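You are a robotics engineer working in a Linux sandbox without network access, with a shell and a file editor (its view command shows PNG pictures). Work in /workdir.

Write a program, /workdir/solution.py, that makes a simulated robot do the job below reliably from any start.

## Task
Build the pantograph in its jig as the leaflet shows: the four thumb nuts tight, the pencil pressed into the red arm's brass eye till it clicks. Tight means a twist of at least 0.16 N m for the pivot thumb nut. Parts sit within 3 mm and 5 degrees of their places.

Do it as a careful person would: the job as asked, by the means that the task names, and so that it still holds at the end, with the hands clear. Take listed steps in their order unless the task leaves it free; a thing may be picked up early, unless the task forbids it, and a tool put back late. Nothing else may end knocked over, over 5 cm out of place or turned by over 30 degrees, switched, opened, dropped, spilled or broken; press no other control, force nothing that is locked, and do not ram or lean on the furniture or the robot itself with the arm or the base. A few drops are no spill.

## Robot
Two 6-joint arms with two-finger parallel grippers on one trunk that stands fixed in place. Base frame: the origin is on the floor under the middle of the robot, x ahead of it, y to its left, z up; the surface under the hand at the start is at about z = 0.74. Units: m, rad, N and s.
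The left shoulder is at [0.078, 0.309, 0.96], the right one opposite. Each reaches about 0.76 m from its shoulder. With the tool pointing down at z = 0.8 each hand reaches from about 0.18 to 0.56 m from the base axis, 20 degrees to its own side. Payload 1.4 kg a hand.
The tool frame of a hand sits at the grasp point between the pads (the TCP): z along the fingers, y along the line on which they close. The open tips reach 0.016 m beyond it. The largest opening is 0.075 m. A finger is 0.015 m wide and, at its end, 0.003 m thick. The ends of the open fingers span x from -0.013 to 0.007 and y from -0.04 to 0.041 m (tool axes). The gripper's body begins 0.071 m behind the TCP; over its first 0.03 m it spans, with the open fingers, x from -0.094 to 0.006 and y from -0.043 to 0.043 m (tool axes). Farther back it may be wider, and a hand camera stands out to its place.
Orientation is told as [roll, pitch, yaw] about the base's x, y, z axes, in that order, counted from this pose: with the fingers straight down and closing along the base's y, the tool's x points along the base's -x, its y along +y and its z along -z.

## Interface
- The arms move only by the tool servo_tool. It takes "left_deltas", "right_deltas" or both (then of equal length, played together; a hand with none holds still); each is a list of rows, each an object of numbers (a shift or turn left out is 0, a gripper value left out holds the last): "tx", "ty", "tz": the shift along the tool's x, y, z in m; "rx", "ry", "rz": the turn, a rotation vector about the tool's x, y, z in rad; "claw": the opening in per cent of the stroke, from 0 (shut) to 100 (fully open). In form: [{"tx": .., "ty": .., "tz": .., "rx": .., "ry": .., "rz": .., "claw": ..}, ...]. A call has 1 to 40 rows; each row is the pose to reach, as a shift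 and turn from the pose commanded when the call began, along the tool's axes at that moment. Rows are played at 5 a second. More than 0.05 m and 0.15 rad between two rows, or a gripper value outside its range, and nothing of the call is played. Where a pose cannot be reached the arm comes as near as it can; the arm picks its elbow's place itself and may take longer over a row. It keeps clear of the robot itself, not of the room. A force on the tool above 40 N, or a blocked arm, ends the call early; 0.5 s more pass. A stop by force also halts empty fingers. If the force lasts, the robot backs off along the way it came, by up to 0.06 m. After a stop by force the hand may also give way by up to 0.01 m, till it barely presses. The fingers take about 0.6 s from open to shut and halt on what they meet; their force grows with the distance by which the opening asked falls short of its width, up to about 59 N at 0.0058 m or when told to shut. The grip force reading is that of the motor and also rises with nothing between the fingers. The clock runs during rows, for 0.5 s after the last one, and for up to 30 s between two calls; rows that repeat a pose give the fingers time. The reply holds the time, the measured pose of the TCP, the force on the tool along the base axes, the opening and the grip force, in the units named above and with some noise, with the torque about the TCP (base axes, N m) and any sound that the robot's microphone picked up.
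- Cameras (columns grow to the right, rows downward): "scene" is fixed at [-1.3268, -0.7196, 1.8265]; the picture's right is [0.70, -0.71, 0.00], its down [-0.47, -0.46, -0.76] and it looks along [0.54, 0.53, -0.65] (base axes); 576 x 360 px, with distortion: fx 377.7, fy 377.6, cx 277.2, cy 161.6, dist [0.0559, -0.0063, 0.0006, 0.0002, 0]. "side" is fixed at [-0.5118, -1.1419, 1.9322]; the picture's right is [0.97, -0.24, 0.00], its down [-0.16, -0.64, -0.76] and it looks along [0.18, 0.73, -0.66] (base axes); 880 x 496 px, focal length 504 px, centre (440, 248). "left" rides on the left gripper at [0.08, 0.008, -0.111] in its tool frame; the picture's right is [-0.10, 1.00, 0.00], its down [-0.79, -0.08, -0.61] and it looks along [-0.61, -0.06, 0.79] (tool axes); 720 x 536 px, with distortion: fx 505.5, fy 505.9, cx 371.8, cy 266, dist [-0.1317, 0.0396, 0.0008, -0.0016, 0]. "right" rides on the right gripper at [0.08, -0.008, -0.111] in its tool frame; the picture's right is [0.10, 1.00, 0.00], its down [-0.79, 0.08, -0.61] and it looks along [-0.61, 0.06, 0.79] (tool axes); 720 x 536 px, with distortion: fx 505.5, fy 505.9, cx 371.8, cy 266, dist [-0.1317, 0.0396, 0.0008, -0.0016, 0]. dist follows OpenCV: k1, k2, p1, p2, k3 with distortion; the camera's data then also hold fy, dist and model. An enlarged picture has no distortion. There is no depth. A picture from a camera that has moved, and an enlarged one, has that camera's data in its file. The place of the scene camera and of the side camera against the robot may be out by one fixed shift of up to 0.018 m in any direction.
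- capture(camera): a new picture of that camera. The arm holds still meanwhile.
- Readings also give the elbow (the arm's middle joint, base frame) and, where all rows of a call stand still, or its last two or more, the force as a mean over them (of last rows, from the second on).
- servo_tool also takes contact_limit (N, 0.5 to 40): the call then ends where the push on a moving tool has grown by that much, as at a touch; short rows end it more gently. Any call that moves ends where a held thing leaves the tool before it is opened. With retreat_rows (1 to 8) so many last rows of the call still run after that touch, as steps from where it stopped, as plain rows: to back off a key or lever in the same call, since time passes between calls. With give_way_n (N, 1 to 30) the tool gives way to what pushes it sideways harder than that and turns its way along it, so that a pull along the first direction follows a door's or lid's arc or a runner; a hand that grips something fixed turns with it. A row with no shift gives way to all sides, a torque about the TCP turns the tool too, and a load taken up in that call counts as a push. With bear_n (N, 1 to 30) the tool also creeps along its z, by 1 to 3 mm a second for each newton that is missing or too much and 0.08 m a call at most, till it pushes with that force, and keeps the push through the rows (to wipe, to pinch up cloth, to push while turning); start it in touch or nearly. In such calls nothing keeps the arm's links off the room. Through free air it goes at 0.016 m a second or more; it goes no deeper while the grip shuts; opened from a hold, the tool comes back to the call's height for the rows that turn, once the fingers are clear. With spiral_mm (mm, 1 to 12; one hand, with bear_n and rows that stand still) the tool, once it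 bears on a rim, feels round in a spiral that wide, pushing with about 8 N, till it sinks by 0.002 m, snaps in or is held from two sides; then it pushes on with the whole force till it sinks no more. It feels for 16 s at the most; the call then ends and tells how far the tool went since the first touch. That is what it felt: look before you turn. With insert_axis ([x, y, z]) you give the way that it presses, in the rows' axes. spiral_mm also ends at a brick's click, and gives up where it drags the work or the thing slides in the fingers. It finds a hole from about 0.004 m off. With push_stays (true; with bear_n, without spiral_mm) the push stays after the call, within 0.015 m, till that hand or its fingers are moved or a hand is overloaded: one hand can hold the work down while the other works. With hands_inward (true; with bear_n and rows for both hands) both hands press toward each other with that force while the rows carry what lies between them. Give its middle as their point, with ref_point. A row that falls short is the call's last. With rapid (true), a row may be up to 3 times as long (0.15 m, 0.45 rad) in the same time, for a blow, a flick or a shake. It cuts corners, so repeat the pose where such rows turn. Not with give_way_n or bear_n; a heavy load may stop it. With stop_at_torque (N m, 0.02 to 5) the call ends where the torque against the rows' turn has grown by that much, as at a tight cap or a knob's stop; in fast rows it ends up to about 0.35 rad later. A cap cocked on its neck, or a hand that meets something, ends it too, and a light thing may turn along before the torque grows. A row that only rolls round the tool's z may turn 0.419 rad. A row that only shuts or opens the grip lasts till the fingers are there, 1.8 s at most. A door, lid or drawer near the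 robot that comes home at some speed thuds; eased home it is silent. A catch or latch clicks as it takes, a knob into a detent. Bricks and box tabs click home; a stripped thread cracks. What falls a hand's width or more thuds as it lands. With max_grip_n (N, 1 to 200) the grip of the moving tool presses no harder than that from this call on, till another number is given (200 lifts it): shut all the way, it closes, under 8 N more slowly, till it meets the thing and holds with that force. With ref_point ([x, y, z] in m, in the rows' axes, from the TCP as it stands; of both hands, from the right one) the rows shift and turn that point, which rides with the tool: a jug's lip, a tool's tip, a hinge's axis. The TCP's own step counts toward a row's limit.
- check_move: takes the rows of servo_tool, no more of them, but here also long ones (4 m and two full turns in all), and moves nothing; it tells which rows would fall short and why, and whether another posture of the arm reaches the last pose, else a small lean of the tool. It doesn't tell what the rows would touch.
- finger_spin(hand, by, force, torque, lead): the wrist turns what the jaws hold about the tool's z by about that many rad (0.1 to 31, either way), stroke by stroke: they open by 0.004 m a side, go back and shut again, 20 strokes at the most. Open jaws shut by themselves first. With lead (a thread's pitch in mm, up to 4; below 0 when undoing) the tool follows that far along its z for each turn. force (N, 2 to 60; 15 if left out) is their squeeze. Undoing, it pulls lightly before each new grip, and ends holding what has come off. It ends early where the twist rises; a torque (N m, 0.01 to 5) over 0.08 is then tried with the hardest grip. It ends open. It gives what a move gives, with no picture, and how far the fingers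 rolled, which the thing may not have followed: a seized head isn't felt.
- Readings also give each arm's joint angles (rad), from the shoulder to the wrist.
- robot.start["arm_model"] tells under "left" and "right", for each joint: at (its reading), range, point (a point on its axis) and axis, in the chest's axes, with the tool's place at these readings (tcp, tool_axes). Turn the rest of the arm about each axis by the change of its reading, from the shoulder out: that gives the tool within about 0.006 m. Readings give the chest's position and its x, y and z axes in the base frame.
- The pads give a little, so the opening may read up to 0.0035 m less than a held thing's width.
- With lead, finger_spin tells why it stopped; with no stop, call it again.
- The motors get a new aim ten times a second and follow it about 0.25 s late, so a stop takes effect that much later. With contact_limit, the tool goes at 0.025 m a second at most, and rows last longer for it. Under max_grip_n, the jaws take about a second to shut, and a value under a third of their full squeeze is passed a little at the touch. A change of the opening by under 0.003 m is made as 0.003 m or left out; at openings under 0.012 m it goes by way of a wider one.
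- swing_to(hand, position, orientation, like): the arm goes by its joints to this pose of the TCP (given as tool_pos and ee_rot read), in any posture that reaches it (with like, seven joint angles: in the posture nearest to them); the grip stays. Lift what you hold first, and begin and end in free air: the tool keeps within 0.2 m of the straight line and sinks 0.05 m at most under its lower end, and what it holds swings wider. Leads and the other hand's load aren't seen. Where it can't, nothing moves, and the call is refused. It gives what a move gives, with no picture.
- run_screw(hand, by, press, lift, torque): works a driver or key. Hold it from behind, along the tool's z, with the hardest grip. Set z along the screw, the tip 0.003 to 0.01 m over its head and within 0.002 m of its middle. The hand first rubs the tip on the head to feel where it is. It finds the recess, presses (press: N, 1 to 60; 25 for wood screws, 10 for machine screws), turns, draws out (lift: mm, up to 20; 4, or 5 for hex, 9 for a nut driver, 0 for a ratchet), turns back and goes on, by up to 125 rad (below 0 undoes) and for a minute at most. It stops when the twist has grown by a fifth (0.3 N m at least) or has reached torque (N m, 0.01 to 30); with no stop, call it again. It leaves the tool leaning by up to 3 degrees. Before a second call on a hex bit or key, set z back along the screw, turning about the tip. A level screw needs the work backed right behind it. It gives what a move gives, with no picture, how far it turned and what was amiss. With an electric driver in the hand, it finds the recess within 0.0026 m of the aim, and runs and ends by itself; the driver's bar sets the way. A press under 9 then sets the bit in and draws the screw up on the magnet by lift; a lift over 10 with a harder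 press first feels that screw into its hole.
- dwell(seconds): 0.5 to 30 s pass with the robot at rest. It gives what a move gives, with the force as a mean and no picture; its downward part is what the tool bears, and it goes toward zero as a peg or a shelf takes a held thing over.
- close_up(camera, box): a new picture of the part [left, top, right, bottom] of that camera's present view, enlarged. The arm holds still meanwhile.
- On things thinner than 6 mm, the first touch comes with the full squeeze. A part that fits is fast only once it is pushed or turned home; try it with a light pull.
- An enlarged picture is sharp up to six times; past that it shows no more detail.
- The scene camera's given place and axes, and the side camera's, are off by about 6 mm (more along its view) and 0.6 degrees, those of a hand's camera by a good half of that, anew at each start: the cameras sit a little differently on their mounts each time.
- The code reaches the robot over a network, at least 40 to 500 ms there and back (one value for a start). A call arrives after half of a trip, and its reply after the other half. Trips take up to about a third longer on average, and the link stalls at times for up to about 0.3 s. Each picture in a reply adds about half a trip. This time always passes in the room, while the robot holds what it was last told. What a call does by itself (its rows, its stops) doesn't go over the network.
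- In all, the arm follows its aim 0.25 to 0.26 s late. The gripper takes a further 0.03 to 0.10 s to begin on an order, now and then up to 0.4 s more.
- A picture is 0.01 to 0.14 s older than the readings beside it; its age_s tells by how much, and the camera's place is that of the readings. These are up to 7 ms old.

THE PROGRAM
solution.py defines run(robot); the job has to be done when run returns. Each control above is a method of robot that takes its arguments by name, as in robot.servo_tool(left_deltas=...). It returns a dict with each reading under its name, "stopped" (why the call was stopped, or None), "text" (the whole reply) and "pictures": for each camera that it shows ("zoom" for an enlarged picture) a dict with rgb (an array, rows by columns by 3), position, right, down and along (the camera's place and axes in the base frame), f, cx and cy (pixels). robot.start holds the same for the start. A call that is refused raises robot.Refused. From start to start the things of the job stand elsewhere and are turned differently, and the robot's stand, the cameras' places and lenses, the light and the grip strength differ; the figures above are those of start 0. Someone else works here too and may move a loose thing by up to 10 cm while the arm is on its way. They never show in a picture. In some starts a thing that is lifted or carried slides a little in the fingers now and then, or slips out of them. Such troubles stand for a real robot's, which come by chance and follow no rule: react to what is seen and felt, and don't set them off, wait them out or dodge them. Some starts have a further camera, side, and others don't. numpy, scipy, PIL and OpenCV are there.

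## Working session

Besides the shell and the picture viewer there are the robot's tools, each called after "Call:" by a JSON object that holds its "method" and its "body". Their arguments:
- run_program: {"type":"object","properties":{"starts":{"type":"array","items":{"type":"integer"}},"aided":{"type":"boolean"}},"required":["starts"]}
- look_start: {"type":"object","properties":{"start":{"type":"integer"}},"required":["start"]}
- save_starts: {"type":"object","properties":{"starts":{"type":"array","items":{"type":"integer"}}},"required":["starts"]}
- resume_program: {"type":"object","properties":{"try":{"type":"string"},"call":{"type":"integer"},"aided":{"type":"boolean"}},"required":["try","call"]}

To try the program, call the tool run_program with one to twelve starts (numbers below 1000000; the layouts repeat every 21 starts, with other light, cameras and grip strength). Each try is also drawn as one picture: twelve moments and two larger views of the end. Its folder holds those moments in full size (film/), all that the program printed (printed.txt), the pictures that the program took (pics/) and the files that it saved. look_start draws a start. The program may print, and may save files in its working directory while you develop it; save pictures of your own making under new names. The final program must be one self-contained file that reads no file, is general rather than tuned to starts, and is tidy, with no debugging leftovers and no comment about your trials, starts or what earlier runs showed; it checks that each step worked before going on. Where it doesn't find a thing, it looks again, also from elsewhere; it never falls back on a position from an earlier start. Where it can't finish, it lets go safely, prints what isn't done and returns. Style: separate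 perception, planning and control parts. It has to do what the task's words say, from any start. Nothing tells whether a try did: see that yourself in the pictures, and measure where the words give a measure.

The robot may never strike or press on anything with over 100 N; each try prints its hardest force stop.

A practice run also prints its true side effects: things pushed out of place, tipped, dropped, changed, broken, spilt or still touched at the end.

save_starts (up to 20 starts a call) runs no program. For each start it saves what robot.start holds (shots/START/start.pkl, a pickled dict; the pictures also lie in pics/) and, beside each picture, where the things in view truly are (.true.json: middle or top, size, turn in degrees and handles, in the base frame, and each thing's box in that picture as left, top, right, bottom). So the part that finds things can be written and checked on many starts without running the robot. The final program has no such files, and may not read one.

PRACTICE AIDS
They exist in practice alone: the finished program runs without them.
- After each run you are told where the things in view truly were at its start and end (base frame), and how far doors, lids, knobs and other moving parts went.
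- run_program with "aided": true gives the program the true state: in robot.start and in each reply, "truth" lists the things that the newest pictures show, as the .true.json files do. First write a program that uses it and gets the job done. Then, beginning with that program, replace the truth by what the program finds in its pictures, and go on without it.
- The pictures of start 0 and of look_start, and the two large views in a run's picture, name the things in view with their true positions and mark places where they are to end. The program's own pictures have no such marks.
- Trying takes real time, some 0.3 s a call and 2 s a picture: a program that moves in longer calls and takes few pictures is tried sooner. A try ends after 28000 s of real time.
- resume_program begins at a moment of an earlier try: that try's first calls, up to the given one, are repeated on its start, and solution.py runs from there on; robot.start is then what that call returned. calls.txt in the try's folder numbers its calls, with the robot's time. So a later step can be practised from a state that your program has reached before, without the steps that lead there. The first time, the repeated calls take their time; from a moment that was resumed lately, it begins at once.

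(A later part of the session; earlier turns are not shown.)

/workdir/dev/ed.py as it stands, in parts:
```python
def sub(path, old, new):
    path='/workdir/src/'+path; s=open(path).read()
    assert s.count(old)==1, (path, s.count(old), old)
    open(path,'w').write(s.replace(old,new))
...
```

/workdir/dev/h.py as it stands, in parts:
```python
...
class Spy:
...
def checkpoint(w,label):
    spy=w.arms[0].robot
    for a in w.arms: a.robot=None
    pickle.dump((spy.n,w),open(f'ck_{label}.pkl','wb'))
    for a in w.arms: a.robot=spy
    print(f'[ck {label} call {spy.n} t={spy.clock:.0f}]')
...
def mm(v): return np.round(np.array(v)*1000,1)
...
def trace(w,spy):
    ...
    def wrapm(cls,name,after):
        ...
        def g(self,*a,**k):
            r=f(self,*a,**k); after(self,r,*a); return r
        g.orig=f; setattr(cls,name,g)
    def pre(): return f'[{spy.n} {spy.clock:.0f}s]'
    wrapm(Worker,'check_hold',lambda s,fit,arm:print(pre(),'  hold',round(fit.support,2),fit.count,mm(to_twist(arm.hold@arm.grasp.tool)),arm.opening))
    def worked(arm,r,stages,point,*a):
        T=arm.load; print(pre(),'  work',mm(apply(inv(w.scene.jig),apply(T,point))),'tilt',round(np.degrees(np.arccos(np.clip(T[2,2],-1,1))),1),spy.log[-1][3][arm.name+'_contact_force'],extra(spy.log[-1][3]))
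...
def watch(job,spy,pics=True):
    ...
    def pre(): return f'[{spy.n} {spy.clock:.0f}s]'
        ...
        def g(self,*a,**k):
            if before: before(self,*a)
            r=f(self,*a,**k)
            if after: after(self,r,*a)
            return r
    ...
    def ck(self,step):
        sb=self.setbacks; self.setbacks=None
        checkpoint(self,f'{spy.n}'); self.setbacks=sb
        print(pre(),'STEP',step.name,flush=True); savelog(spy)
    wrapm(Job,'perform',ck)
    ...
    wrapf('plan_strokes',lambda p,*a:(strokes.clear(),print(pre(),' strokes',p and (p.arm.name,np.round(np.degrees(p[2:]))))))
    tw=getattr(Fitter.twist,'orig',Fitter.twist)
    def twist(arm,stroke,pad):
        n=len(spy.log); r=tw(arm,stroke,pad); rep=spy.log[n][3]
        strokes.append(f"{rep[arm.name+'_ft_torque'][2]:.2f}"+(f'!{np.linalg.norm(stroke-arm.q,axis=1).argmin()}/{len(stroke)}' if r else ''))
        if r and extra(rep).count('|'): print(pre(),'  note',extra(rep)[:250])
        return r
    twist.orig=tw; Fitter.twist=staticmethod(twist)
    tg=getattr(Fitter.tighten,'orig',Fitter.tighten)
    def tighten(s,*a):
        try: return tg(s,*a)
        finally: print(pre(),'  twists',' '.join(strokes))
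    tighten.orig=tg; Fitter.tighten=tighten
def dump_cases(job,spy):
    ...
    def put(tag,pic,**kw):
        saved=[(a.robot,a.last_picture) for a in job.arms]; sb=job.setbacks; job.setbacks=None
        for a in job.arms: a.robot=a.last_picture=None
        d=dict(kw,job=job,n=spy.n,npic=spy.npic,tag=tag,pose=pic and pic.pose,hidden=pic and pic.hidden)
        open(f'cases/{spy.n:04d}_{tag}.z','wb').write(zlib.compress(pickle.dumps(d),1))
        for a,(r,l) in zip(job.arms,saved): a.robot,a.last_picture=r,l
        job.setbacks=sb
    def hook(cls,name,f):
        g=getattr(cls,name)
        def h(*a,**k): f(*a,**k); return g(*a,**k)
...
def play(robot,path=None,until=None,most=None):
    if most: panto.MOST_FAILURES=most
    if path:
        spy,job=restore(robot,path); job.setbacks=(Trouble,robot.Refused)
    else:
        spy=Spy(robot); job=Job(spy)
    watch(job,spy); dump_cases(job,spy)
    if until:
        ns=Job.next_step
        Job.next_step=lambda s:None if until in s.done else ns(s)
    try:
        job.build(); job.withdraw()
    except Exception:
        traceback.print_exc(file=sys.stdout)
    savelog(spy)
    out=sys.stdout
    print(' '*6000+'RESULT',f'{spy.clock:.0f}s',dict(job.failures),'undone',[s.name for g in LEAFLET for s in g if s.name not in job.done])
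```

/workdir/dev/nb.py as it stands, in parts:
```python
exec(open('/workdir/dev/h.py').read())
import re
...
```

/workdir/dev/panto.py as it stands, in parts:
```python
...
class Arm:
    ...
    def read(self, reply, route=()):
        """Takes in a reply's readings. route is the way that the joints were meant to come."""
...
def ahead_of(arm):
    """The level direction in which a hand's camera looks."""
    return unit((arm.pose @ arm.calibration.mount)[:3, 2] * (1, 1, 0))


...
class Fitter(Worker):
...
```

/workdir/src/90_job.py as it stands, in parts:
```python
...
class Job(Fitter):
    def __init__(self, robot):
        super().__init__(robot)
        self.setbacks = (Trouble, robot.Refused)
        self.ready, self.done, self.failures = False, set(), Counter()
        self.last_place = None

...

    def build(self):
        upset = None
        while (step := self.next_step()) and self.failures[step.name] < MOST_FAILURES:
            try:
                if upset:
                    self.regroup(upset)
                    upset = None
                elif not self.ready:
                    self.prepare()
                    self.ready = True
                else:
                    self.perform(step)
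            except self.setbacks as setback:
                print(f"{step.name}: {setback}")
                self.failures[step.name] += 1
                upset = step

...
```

```bash
cd /workdir; cat src/62_grasps.py src/64_planner.py; cat dev/build.py
```

```text
# ----------------------------------------------------------------------------
# Planning: how each part may be held
# ----------------------------------------------------------------------------

Grasp = namedtuple("Grasp", "tool point width round cost rough", defaults=[False])
TIP_OUTLINE = np.array([(7.3, 12.8), (-7, 15), (-31, -16), (7.5, -16)]) / 1000
WHEEL_DEPTH = 0.005
LYING = (-np.pi / 2, np.pi / 2)
LEANS = np.radians([-42, -32, -20, -10, 0, 10, 20, 28, 35, 41, 46, 50, 54, 58, 62, 65, 68, 71])


def pad_point(lean, depth):
    """The middle of a leaning pad, at a given height over its lowest corner."""
    height = TIP_OUTLINE @ (np.sin(lean), np.cos(lean))
    height = height.max() - height - depth
    ends = [a + (b - a) * p / (p - q) for a, b, p, q in zip(TIP_OUTLINE, np.roll(TIP_OUTLINE, 1, 0), height, np.roll(height, 1))
            if p * q < 0]
    tip = TIP_OUTLINE[:2].mean(0)
    x, z = np.mean([tip + (end - tip) * min(1, 0.02 / norm(end - tip)) for end in ends], 0)
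    return np.array([x, 0, z])


def grasps_at(point, width, depth, is_round, yaws=(0,), cost=0.0, tips=(0,)):
    """Grasps at a point of a part, for all leans and for each angle by which the part may have tipped over."""
    point = np.array(point, float)
    found = []
    for tip, yaw, lean in itertools.product(tips, yaws, LEANS):
        R = tool_turn(yaw, lean + tip)
        found.append(Grasp(pose(point - R @ pad_point(lean, depth), R), point, width, is_round, cost))
    return found


def pad_tool(point, lean, yaw, depth):
    """The tool's pose with the middle of its pads at a point, and their lowest corner a given depth under it."""
    R = tool_turn(yaw, lean)
    return pose(point - R @ pad_point(lean, depth), R)


def pinches(points, tips):
    """For places of the TCP, how the pads would close on points; all is in the tool's axes.

    Tells the middle and the width of what they catch, and how far off they may be and still find it about as wide.
    """
    planes = ConvexHull(TIP_OUTLINE).equations
    outside = (points[:, ::2] @ planes[:, :2].T + planes[:, 2] - (tips[:, ::2] @ planes[:, :2].T)[:, None]).max(2)
    widest, *cores = (np.array([np.where(outside < edge, side * points[:, 1], -9).max(1) for side in (1, -1)])
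                      for edge in (0.002, -0.002, -0.003, -0.004, -0.005))
    leeway = sum((core > -9).all(0) & (widest - core < 0.003).all(0) for core in cores)
    return (widest[0] - widest[1]) / 2, widest.sum(0), leeway


def clear_of_block(grasps):
    """Grasps on a lying post's stud, slid along it till the fingers are well clear of the block, unless that is too far."""
    for grasp in grasps:
        x, _, z = apply(grasp.tool, FINGER_SKINS[0]).T
        slide = max(SHOULDER + 0.006 - z[abs(x) < 0.012].min(), 0)
        if slide < 0.0055:
            yield grasp._replace(tool=shifted(grasp.tool, Z * slide))


@functools.cache
def grasps_of(kind):
    quarter = np.arange(6) * np.pi / 12
    if kind in POSTS:
        return [*grasps_at(Z * 0.045, 0.006, 0.009, True, quarter, 0.6), *grasps_at(Z * 0.026, 0.018, 0.005, False),
                *clear_of_block(grasps_at(Z * 0.046, 0.006, 0.006, True, cost=2, tips=LYING)),
                *grasps_at(Z * 0.025, 0.018, 0.005, False, cost=0.2, tips=LYING),
                *grasps_at(Z * 0.019, 0.018, 0.005, False, tips=LYING)]
    if kind == "anchor block":
        return [*grasps_at(Z * 0.04, 0.006, 0.007, True, quarter, 1), *grasps_at(Z * 0.026, 0.032, 0.005, False),
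                *grasps_at(Z * 0.025, 0.032, 0.005, False, tips=LYING), *grasps_at(Z * 0.017, 0.032, 0.005, False, tips=LYING)]
    if kind == "thumb nut":
        return [*grasps_at(Z * WHEEL, NUT_WIDTH, WHEEL_DEPTH, True),
                *grasps_at(Z * WHEEL, NUT_WIDTH, WHEEL_DEPTH, True, cost=6, tips=LYING),
                *grasps_at(Z * (WHEEL - 0.001), NUT_WIDTH, 0.004, True, cost=6, tips=[np.pi])]
    if kind in BARS:
        # The camera should look steeply down on one hole, a little behind the fingers.
        offsets = {-0.028: 0, -0.04: 0.4, 0.02: 4} if kind == "link arm" else {0.03: 0, 0.042: 0.2, -0.098: 2.5, -0.035: 4}
        return sum((grasps_at((way * x, 0, z), 0.018, depth, False, (np.arccos(way),), cost + shallow)
                    for way in (1, -1) for x, cost in offsets.items()
                    for z, depth, shallow in ((0.003, 0.006, 0), (0.004, 0.003, 1.5))), [])
    return [*grasps_at(Z * 0.072, 0.008, 0.008, True), *grasps_at(Z * 0.066, 0.008, 0.004, True, cost=0.5, tips=LYING),
            *grasps_at(Z * 0.047, 0.016, 0.005, True, tips=LYING)]


@functools.cache
def symmetries_of(kind):
    """The turns about its own axis that leave a part as it is."""
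    count = 1 if kind in BARS else 4 if kind in PEGS else 24
    return np.array([pose(R=rz(2 * np.pi * k / count)) for k in range(count)])


def nearest_alike(kind, T, other):
    """Of the poses in which a part looks as at T, the nearest to another."""
    alike = T @ symmetries_of(kind)
    return alike[np.einsum("nab,ab->n", alike[:, :3, :3], other[:3, :3]).argmax()]

# ----------------------------------------------------------------------------
# Planning: which hand takes a part, how, and by which way
# ----------------------------------------------------------------------------

Move = namedtuple("Move", "cost strain arm grasp goal final")
Strokes = namedtuple("Strokes", "cost arm lean first last")
Press = namedtuple("Press", "cost arm tool tip")
Drag = namedtuple("Drag", "press tools")
HOVER = 0.045
CRUISE = TABLE + 0.095
FINGER_ROOM = 0.012
NUT_OPENING = NUT_WIDTH + 0.02
PRESS_DEPTH = 0.001
AWKWARD = 9
ON_SIDE = ry(np.pi / 2)


def cheapest(options):
    return min((option for option in options if np.isfinite(option.cost)), key=lambda option: option.cost, default=None)


def posture_cost(arm, tools):
    """How awkward tool poses are for an arm: more where it has had trouble, and infinite out of its reach."""
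    q = arm.calibration.motors(tools)
    room = joint_room(q)
    lean = np.arccos(np.clip(-tools[:, 2, 2], -1, 1))
    cost = 0.8 * lean ** 2 + 0.15 * q[:, 5] ** 2 + 2 * np.clip(1 - room / 0.12, 0, 1) + np.clip(1.2 - q[:, 2], 0, 1) ** 2 * 2
    cost[room <= 0] = np.inf
    for T in arm.troubles:
        alike = np.einsum("nab,ab->n", tools[:, :3, :3], T[:3, :3]) > 1 + 2 * np.cos(0.3)
        cost += 2 * (alike & (np.linalg.norm(tools[:, :3, 3] - T[:3, 3], axis=1) < 0.06))
    rearmost = (tools[:, 0, :3] @ HAND_OUTLINE.T).min(1) + tools[:, 0, 3] - arm.chain.shoulder[0]
    for k in np.flatnonzero((room > 0) & (rearmost < 0.18)):
        gap = arm.chain.body_room(q[k])
        cost[k] += np.interp(gap, (0.012, 0.035), (3, 0)) if gap > 0.012 else np.inf
    return cost


def hand_costs(arm, terrain, tools, opening):
    costs = posture_cost(arm, tools)
    reached = np.isfinite(costs)
    if reached.any():
        costs[reached] += terrain.crowding(tools[reached], opening)
    return costs


def sight_cost(tool):
    """The camera measures an upright post in the fingers well only from its side, which it sees as the hand leans."""
    return np.interp(-tool[2, 0], (-0.4, -0.15, 0, 0.35), (10, 4, 1.5, 0))


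def holding_costs(arm, terrain, kind, poses):
    """The cost of each grasp on a part at each pose, at its best symmetry, and that symmetry."""
    grasps, symmetries = grasps_of(kind), symmetries_of(kind)
    tools = np.array(poses)[:, None, None] @ symmetries @ np.array([grasp.tool for grasp in grasps])[:, None]
    costs = np.full(tools.shape[:3], np.inf)
    fit = (abs(tools[..., 2, 1]) < 0.2) & (tools[..., 2, 2] < -0.3)
    raised = tools[fit].copy()
    raised[:, 2, 3] += HOVER
    costs[fit] = posture_cost(arm, tools[fit]) + 0.3 * posture_cost(arm, raised)
    widths = np.array([grasp.width for grasp in grasps])[:, None]
    for width in np.unique(widths):
        chosen = np.isfinite(costs) & (widths == width)
        if chosen.any():
            costs[chosen] += terrain.crowding(tools[chosen], width + FINGER_ROOM)
    return costs.min(2), costs.argmin(2)


def relay_poses(scene, terrain, kind, attitude):
    """Places on the jig, or on the arms in it, where a part can be put down: upright, or in an attitude at any yaw."""
    shape, poses = SHAPES[kind], []
    if kind in BARS:
        turns, spots = [rz(np.pi + a) for a in np.radians([-40, -20, 0, 12, 24, 36])], (0.07, 0.107, 0.14)
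        spots = itertools.product(spots, np.arange(-0.12, 0.121, 0.015))
    else:
        turns = [np.eye(3)] if attitude is None else [rz(a) @ attitude for a in np.arange(12) * np.pi / 6]
        spots = itertools.product((0.025, 0.107, 0.19), (-0.15, -0.075, 0, 0.075, 0.15))
    for (x, y), R in itertools.product(spots, turns):
        T = scene.jig @ pose(np.array([x, y, 0]) - R @ shape.middle * (1, 1, 0), R)
        points = apply(T, shape.skin)
        points[:, 2] -= points[:, 2].min()
        rise = -terrain.over(points * (1, 1, 0))
        floor = rise[:, 3].max()
        bearing = points[rise[:, 0] > floor - 0.0015]
        if kind in BARS:
            along = (bearing - apply(T, shape.middle)) @ T[:3, 0]
            steady = len(along) and min(along.max(), -along.min()) > 0.035 and floor < TABLE + SHOULDER + ARM_THICKNESS + 0.002
        else:
            sockets = np.linalg.norm(points[:, None, :2] - apply(scene.jig, list(SEAT.values()))[:, :2], axis=2)
            steady = len(bearing) == len(points) and sockets.min() > 0.025 and floor < scene.jig[2, 3] + 0.002
        if steady:
            poses.append(shifted(T, Z * (floor - apply(T, shape.corners)[:, 2].min())))
    return poses


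def plan_move(scene, arms, thing, goal):
    """The first move of the cheapest way to bring a thing to its goal, with up to two relays, or None.

    The pencil is better put in by the right hand, as the left one can then hold the frame down.
    """
    terrain, kind = Terrain(scene, thing), thing.kind.removesuffix(" in stand")
    grasps, symmetries = grasps_of(kind), symmetries_of(kind)
    base = np.array([2 + grasp.cost for grasp in grasps])
    for relays in (False, True):
        poses = [terrain.rested(thing.shape, thing.pose), goal]
        if relays:
            poses += relay_poses(scene, terrain, kind, ON_SIDE if kind in POSTS + ("pencil",) else None)
        if relays and thing.pose[2, 2] < -0.9:
            poses += relay_poses(scene, terrain, kind, ON_SIDE)
        costs, turns = map(np.array, zip(*(holding_costs(arm, terrain, kind, poses) for arm in arms)))
        if kind in POSTS:
            costs[:, 1] += [sight_cost(goal @ grasp.tool) for grasp in grasps]
        if kind == "pencil":
            costs[:, 1] += [[4 * (arm.name == "left")] for arm in arms]
        left = np.where(np.arange(len(poses)) == 1, 0, np.inf)
        for _ in range(2):
            onward = (costs + left[:, None]).min(1)
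            left = np.minimum(left, (costs + onward[:, None] + base + 1).min((0, 2)))
            left[0] = np.inf
        total = costs[:, :1] + costs + left[:, None] + base
        a, p, g = np.unravel_index(total.argmin(), total.shape)
        if total[a, p, g] < (np.inf if relays else 8):
            first, second = symmetries[turns[a, 0, g]], symmetries[turns[a, p, g]]
            grasp = grasps[g]._replace(tool=first @ grasps[g].tool, point=apply(first, grasps[g].point))
            return Move(total[a, p, g], costs[a, 0, g], arms[a], grasp, poses[p] @ second @ inv(first), p == 1)
        if np.isinf(costs[:, 0]).all():
            break
    return None


def plan_set_down(scene, arm):
    """Where the held thing is best put down just as it is held, or None."""
    terrain = Terrain(scene, arm.held)
    poses = relay_poses(scene, terrain, arm.held.kind, arm.load[:3, :3])
    costs = hand_costs(arm, terrain, np.array(poses) @ inv(arm.hold), arm.grasp.width + FINGER_ROOM) if poses else [np.inf]
    return poses[np.argmin(costs)] if np.isfinite(min(costs)) else None


def plan_pinch(scene, arms, thing):
    """A rough pinch of any part of a thing that is hard to grasp, to bring it onto the jig, or None."""
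    terrain, options = Terrain(scene, thing), []
    start = terrain.rested(thing.shape, thing.pose)
    for arm, yaw, lean, spin in itertools.product(arms, np.linspace(-0.9, 0.9, 13), np.radians([20, 35, *range(44, 72, 3)]),
                                                  (0, -0.4, 0.4, -0.75, 0.75)):
        R = tool_turn(heading(thing.middle - arm.chain.shoulder) + yaw, lean) @ rz(spin)
        points = apply(start, thing.shape.fine_skin) @ R
        tips = np.unique(np.round(points * (1, 0, 1) / 0.002), axis=0) * 0.002 + (0, points[:, 1].mean(), -0.011)
        tools = np.tile(pose(R=R), (len(tips), 1, 1))
        tools[:, :3, 3] = tips @ R.T
        reached = joint_room(arm.calibration.motors(tools)) > 0
        if not reached.any():
            continue
        tips, tools = tips[reached], tools[reached]
        tips[:, 1], widths, leeway = pinches(points, tips)
        tools[:, :3, 3] = tips @ R.T
        widths = np.ceil(widths / 0.004) * 0.004
        for width in np.unique(widths[(leeway > 0) & (widths < STROKE - FINGER_ROOM)]):
            chosen = (leeway > 0) & (widths == width)
            costs = hand_costs(arm, terrain, tools[chosen], width + FINGER_ROOM) + 6 / leeway[chosen] + 3 * abs(spin) + 20 * width
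            tool = inv(start) @ tools[chosen][costs.argmin()]
            grasp = Grasp(tool, apply(tool, Z * 0.011), width, False, 0, True)
            options.append(Move(AWKWARD + costs.min(), costs.min(), arm, grasp, None, False))
    return cheapest(options)


def plan_touch(arms, terrain, thing):
    """How the ends of the shut fingers are best laid on top of a thing at the edge of the reach, or None."""
    points = apply(thing.pose, thing.shape.fine_skin)
    top = points[points[:, 2] > points[:, 2].max() - 0.001].mean(0)
    ends = np.array([point for point in hand_points(0)[0] if point[2] > 0.008])
    options = []
    for arm, yaw, lean, spin in itertools.product(arms, (0, -0.15, 0.15), np.radians(np.arange(30, 81, 2)), (0, -1.57, 1.57)):
        outward = heading(top - arm.chain.shoulder)
        R = tool_turn(outward + yaw, lean) @ rz(spin)
        tip = np.average(ends, 0, np.exp(-ends @ R[2] / 0.0015))
        past = np.array([0.005, 0.002, 0, -0.002, -0.004])
        tools = np.array([pose(top + level(outward) * distance - R @ tip, R) for distance in past])
        costs = hand_costs(arm, terrain, tools, 0) - 500 * past
        options.append(Press(costs.min(), arm, tools[costs.argmin()], tip))
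    return cheapest(options)


def plan_drag(scene, arms, thing):
    """How a thing that is too far away to be grasped is drawn nearer by the fingertips, or None."""
    terrain = Terrain(scene, thing)
    press = plan_touch(arms, terrain, thing)
    if press is None:
        return None
    shoulder, points, ways = press.arm.chain.shoulder, apply(thing.pose, thing.shape.skin), []
    floor = terrain.over(points * (1, 1, 0))[:, 0].max()
    for direction in heading(shoulder - thing.middle) + np.radians(np.arange(-85, 86, 5)):
        tools = [press.tool]
        for length in np.arange(0.01, 0.165, 0.01):
            shift = level(direction) * length
            turn = wrap(heading(thing.middle + shift - shoulder) - heading(thing.middle - shoulder))
            tools = tools + [shifted(turned(press.tool, Z * turn, thing.middle), shift)]
            if (terrain.over((points + shift) * (1, 1, 0))[:, 1].min() < floor - 0.004
                    or np.isinf(hand_costs(press.arm, terrain, tools[-1][None], 0)[0])):
                break
            ways.append((shifted(thing.pose, shift), length, tools))
    if not ways:
        return None
    ends, lengths, routes = zip(*ways)
    holding = holding_costs(press.arm, terrain, thing.kind.removesuffix(" in stand"), ends)[0].min(1)
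    distance = np.linalg.norm(np.array(ends)[:, :2, 3] - shoulder[:2], axis=1)
    return Drag(press, routes[np.argmin(np.minimum(holding + 20 * np.array(lengths), 30 * distance + 2 * np.array(lengths)))])


def can_hold(arm, terrain, T):
    """Whether the hand has room and reach to hold its load at T, give or take a little."""
    return np.isfinite(hand_costs(arm, terrain, (shifted(T, Z * 0.003) @ inv(arm.hold))[None], arm.opening)[0])


def plan_press(scene, arms, point):
    """How the shut fingertips are best set on a point, or None."""
    terrain, options = Terrain(scene), []
    for arm in arms:
        tools = np.array([pad_tool(point + Z * 0.004, lean, heading(point - arm.chain.shoulder) + yaw, PRESS_DEPTH)
                          for yaw in np.linspace(-1.2, 1.2, 9) for lean in LEANS[3:13]])
        costs = hand_costs(arm, terrain, tools, 0) + arm.parked
        tool = shifted(tools[costs.argmin()], -Z * 0.004)
        options.append(Press(costs.min(), arm, tool, apply(inv(tool), point)))
    return cheapest(options)


def plan_strokes(scene, arms, nut, middle):
    """The arm, the lean and the yaws between which a nut on its stud is best turned, or None."""
    terrain, yaws, options = Terrain(scene, nut), np.arange(2.6, -2.6, -0.05), []
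    for arm, lean in itertools.product(arms, LEANS[LEANS > -0.2]):
        tools = np.array([pad_tool(middle, lean, yaw, WHEEL_DEPTH) for yaw in yaws])
        costs = hand_costs(arm, terrain, tools, NUT_OPENING)
        for count in (4, 6, 8, 10, 13, 16, 20, 25, 30, 36, 44, 52, 60):
            windows = np.lib.stride_tricks.sliding_window_view(costs, count + 1)
            totals = 0.5 * (windows.max(1) + windows.mean(1)) + 90 / count
            best = totals.argmin()
            options.append(Strokes(totals[best], arm, lean, yaws[best], yaws[best + count]))
    return cheapest(options)


def transit(arm, terrain, goal, opening):
    """A route to the goal's joint angles on which the hand and its load pass over everything."""
    points = np.vstack(hand_points(opening) + ((apply(arm.hold, arm.held.shape.skin),) if arm.held else ()))
    speed = arm.chain.jacobian((arm.q + goal) / 2) @ (goal - arm.q)
    count = int(max(norm(speed[:3]) / 0.03, norm(speed[3:]) / 0.1, abs(goal - arm.q).max() / 0.12)) + 1
    route = np.linspace(arm.q, goal, count + 1)
    tools = np.array([arm.calibration.tool(q, 0) for q in route])
    room = np.array([terrain.over(apply(T, points))[:, -1].min() for T in tools])
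    if count > 1:
        lowest = np.array([apply(T, points)[:, 2].min() for T in tools])
        under_way = np.linalg.norm(tools[:, None, :2, 3] - tools[[0, -1], :2, 3], axis=2).min(1) > 0.05
        lift = np.clip(np.maximum(0.025 - room, (CRUISE - lowest) * under_way), 0, 0.3)
        lift = np.max(lift[:, None] - 0.015 * abs(np.arange(count + 1) - np.arange(count + 1)[:, None]), 0)
        route = [q if rise <= 0 else np.clip(arm.motors(shifted(T, Z * rise)), *JOINT_RANGE.T)
                 for q, T, rise in zip(route, tools, lift)]
    return list(route) + [goal]


def view_pose(arm, terrain, point, distance, yaws=None, steepness=(0, 1)):
    """Joint angles from which the hand's camera looks down on a point, or None.

    It stays farther off where it has to, or where the sine of its line of sight would leave the range of steepness.
    """
    mount = arm.calibration.mount
    sight = unit(mount[:3, :3] @ (0, -0.2, 1))
    yaws = heading(point - arm.chain.shoulder) + np.linspace(-1.2, 1.2, 9) if yaws is None else yaws
    turns = [tool_turn(yaw, lean) for yaw in yaws for lean in np.linspace(-0.3, 1, 14)]
    steps = (0, 0.04, 0.08, 0.12, 0.16, 0.2)
    tools = np.array([pose(point - R @ (mount[:3, 3] + sight * (distance + farther)), R) for farther in steps for R in turns])
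    fall = -tools[:, 2, :3] @ sight
    costs = 40 * np.repeat(steps, len(turns)) - 1.5 * fall + 40 * abs(fall - np.clip(fall, *steepness))
    if terrain:
        costs += hand_costs(arm, terrain, tools, STROKE)
    else:
        costs += np.where(tools[:, 2, 3] > TABLE + 0.16, posture_cost(arm, tools), np.inf)
    return arm.calibration.motors(tools[costs.argmin()]) if np.isfinite(costs.min()) else None
import glob
parts=[open(f).read().strip('\n') for f in sorted(glob.glob('/workdir/src/*.py'))]
open('/workdir/dev/panto.py','w').write('\n\n\n'.join(parts)+'\n')
```

```bash
cd /workdir; cat > /tmp/e1.py <<'EOF'
import sys; sys.path.insert(0,'/workdir/dev')
from ed import *
sub('90_job.py',"        self.setbacks = (Trouble, robot.Refused)\n","")
sub('90_job.py',"""            except self.setbacks as setback:
                print(f"{step.name}: {setback}")""","""            except Exception as setback:
                print(f"{step.name}: {setback}")""")
sub('90_job.py',"""                except self.setbacks as setback:
                    print(f"withdrawing""","""                except Exception as setback:
                    print(f"withdrawing""")
sub('90_job.py',"""    def build(self):
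        upset = None
""","""    def build(self):
        \"\"\"Works through the leaflet. Whatever goes wrong in a step, the hands are cleared and it is tried again.\"\"\"
        upset = None
""")
s=open('/workdir/dev/h.py').read()
s=s.replace("""        sb=self.setbacks; self.setbacks=None
        checkpoint(self,f'{spy.n}'); self.setbacks=sb
""","""        checkpoint(self,f'{spy.n}')
""")
s=s.replace("; sb=job.setbacks; job.setbacks=None","").replace("        job.setbacks=sb\n","").replace("; job.setbacks=(Trouble,robot.Refused)","; job.__dict__.setdefault('misses',0)")
s=s.replace("""            r=f(self,*a,**k)
            if after: after(self,r,*a)
            return r
        g.orig=f; setattr(cls,name,g)
    def wrapf""","""            try: r=f(self,*a,**k)
            except Exception as e:
                if not isinstance(e,(Trouble,spy.Refused)) and not getattr(e,'told',0): e.told=1; print('CRASH'); traceback.print_exc(file=sys.stdout)
                raise
            if after: after(self,r,*a)
            return r
        g.orig=f; setattr(cls,name,g)
    def wrapf""")
s=s.replace("""    tg=getattr(Fitter.tighten""","""    ic=getattr(Fitter.is_caught,'orig',Fitter.is_caught)
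    def caught(arm):
        st,way,mv,seen=arm.load,ahead_of(arm),arm.move,[]
        def move(*a,**k):
            mv(*a,**k); d=(arm.load-st)[:3,3]; seen.append((mm([d@way,d@np.cross(Z,way),d[2]]),spy.log[-1][3][arm.name+'_contact_force']))
        arm.move=move
        try: r=ic(arm)
        finally: del arm.move
        print(pre(),'  nudge',r,'from z',mm(st[2,3]-job.scene.jig[2,3]),*seen[0]); return r
    caught.orig=ic; Fitter.is_caught=staticmethod(caught)
    tg=getattr(Fitter.tighten""")
open('/workdir/dev/h.py','w').write(s)
EOF
python /tmp/e1.py; python dev/build.py; grep -n setbacks dev/h.py src/*.py; ls runs | tail -13; ls runs/050_start70 | head -50; cat src/20_things.py
```

```text
049_start69
050_start70
050_start71
050_start72
050_start73
050_start74
050_start75
050_start76
050_start77
050_start78
050_start79
050_start80
050_start81
calls.txt
cases
ck_111.pkl
ck_136.pkl
ck_198.pkl
ck_221.pkl
ck_244.pkl
ck_285.pkl
ck_323.pkl
ck_35.pkl
ck_368.pkl
ck_450.pkl
ck_602.pkl
ck_61.pkl
ck_691.pkl
ck_793.pkl
ck_839.pkl
ck_847.pkl
ck_85.pkl
ck_855.pkl
ck_862.pkl
film
film.png
log.pkl
o
pics
printed.txt
solution.py
# ----------------------------------------------------------------------------
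# The things of the job. The jig's frame lies on its top, in the tracer post's socket.
# A part's frame lies in the middle of its underside.
# ----------------------------------------------------------------------------

TABLE = 0.74
JIG_THICKNESS = 0.02
PITCH = 0.14
RISE = PITCH * np.sin(np.radians(50))
SEAT = {"tracer": np.array([0, 0, 0.0]), "left": np.array([RISE, 0.09, 0]),
        "right": np.array([RISE, -0.09, 0]), "far": np.array([2 * RISE, 0, 0]),
        "anchor": np.array([0, 0.18, 0]), "pencil": np.array([0, -0.18, 0])}
POST_SEATS = ("far", "left", "right", "tracer")
BOARD = np.array([[RISE - 0.135, -0.215, 0], [RISE + 0.135, -0.215, 0],
                  [RISE + 0.135, 0.215, 0], [RISE - 0.135, 0.215, 0]])
SCREWS = np.array([[-0.01475, 0.09, 0], [-0.01475, -0.09, 0], [RISE + 0.12, 0.2, 0], [RISE + 0.12, -0.2, 0]])
PROP = pose((0.040, -0.146, 0), rz(np.radians(40)))
WORK_AREA = np.array([[-0.2, -0.56], [0.48, 0.54]])
CLUTTER_HEIGHT = 0.22

SHOULDER = 0.030
STUD_TOP = 0.054
ARM_THICKNESS = 0.006
NUT_HEIGHT = 0.014
NUT_WIDTH = 0.026
WHEEL = 0.009
REST_TOP = TABLE + 0.016


def stud(top, chamfer, tip):
    return (Round("steel", SHOULDER, top - chamfer, 0.00275, ends=(False, False)),
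            Round("steel", top - chamfer, top, 0.00275, tip, ends=(False, True)))


def bar(stuff, holes, eye=(), shrink=0.0):
    """An arm with holes at the given pitches from its middle, and perhaps the two rims of an eye. A dark one looks smaller."""
    rims = [(hole, 0.0033) for hole in holes] + [(1, radius) for radius in eye]
    return Shape(Block(stuff, -2 * PITCH * holes[0] + 0.024 - 2 * shrink, 0.018 - shrink, 0, ARM_THICKNESS),
                 *(Mark((PITCH * hole, 0, ARM_THICKNESS), radius) for hole, radius in rims))


COLLAR = 0.041
PENCIL = (Round("gold", COLLAR, 0.056, 0.008, creases=True), Round("gold", 0.015, COLLAR, 0.00375, ends=(False, False)),
          Round("gold", 0.056, 0.081, 0.00375, ends=(False, True), creases=True),
          Round("wood", 0, 0.015, 0.0003, 0.00375, creases=True))
SHAPES = {
    "pivot post": Shape(Block("black", 0.0177, 0.0177, 0.008, SHOULDER, DARK, 0.0008),
                        Round("white", 0.002, 0.008, 0.0042, 0.005, ends=(False, False)),
                        Round("white", 0, 0.002, 0.002, 0.0042, ends=(False, False)), *stud(STUD_TOP, 0.0012, 0.0018)),
    "tracer post": Shape(Block("gold", 0.0177, 0.0177, 0.008, SHOULDER, ANY, 0.0008),
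                         Round("steel", 0, 0.008, 0.0001, 0.0042, ends=(False, False)), *stud(STUD_TOP, 0.0012, 0.0018)),
    "anchor block": Shape(Block("teal", 0.032, 0.032, 0, SHOULDER, ANY, 0.0008, creases=True), *stud(0.046, 0.002, 0.0016)),
    "thumb nut": Shape(Round("white", 0.0045, NUT_HEIGHT, 0.0128, ends=(True, False)),
                       Round("white", 0, 0.0045, 0.008, ends=(True, False), creases=True),
                       Mark(Z * NUT_HEIGHT, 0.01225), Mark(Z * NUT_HEIGHT, 0.0039),
                       Mark(Z * 0.0137, 0.0128, -1), Mark(0 * Z, 0.0039, -1), roughness=0.00025),
    "anchor arm": bar("yellow", (-1, 0, 1)),
    "link arm": bar("blue", (-0.5, 0.5), shrink=0.0002),
    "pencil arm": bar("red", (-1, 0), eye=(0.004, 0.0085)),
    "pencil": Shape(*PENCIL),
    "pencil in stand": Shape(*PENCIL, Block("brown", 0.044, 0.044, -0.003, 0.041)),
    "pencil stand": Shape(Block("brown", 0.044, 0.044, -0.003, 0.041)),
    "post holder": Shape(Block("brown", 0.1, 0.13, 0, 0.018)),
    "board": Shape(Block("wood", 0.27, 0.43, -JIG_THICKNESS, 0)),
    "rail": Shape(Block("brown", 0.016, 0.06, -0.008, 0)),
    "prop": Shape(Block("brown", 0.024, 0.03, 0, 0.02, DARK)),
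}
BARS = ("anchor arm", "link arm", "pencil arm")
POSTS = ("pivot post", "tracer post")
PEGS = POSTS + ("anchor block",)


SEATED = -0.016
LOWER, UPPER, TOP = SEATED + SHOULDER + ARM_THICKNESS * np.arange(3)
Step = namedtuple("Step", "name kind place studs")


def bar_step(name, kind, height, *studs, end=None):
    first, last = SEAT[end or studs[0]], SEAT[studs[-1]]
    return Step(name, kind, pose((first + last) / 2 + Z * height, rz(heading(first - last))), studs)


NUT_STEPS = [Step(seat + " nut", "thumb nut", pose(SEAT[seat] + Z * TOP), (seat,)) for seat in POST_SEATS]
LEAFLET = (
    [Step(seat, "pivot post", pose(SEAT[seat] + Z * SEATED), ()) for seat in ("far", "left", "right")],
    [Step(seat, kind, pose(SEAT[seat] + Z * SEATED), ()) for seat, kind in (("anchor", "anchor block"), ("tracer", "tracer post"))],
    [bar_step("yellow arm", "anchor arm", LOWER, "anchor", "left", "far"),
     bar_step("lower link", "link arm", LOWER, "tracer", "right")],
    [bar_step("red arm", "pencil arm", UPPER, "right", "far", end="pencil"),
     bar_step("upper link", "link arm", UPPER, "tracer", "left")],
    NUT_STEPS,
    [Step("pencil", "pencil", pose(SEAT["pencil"] + Z * (TOP - COLLAR)), ())],
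    [Step(step.studs[0] + " joint", "joint", step.place, step.studs) for step in NUT_STEPS])
```

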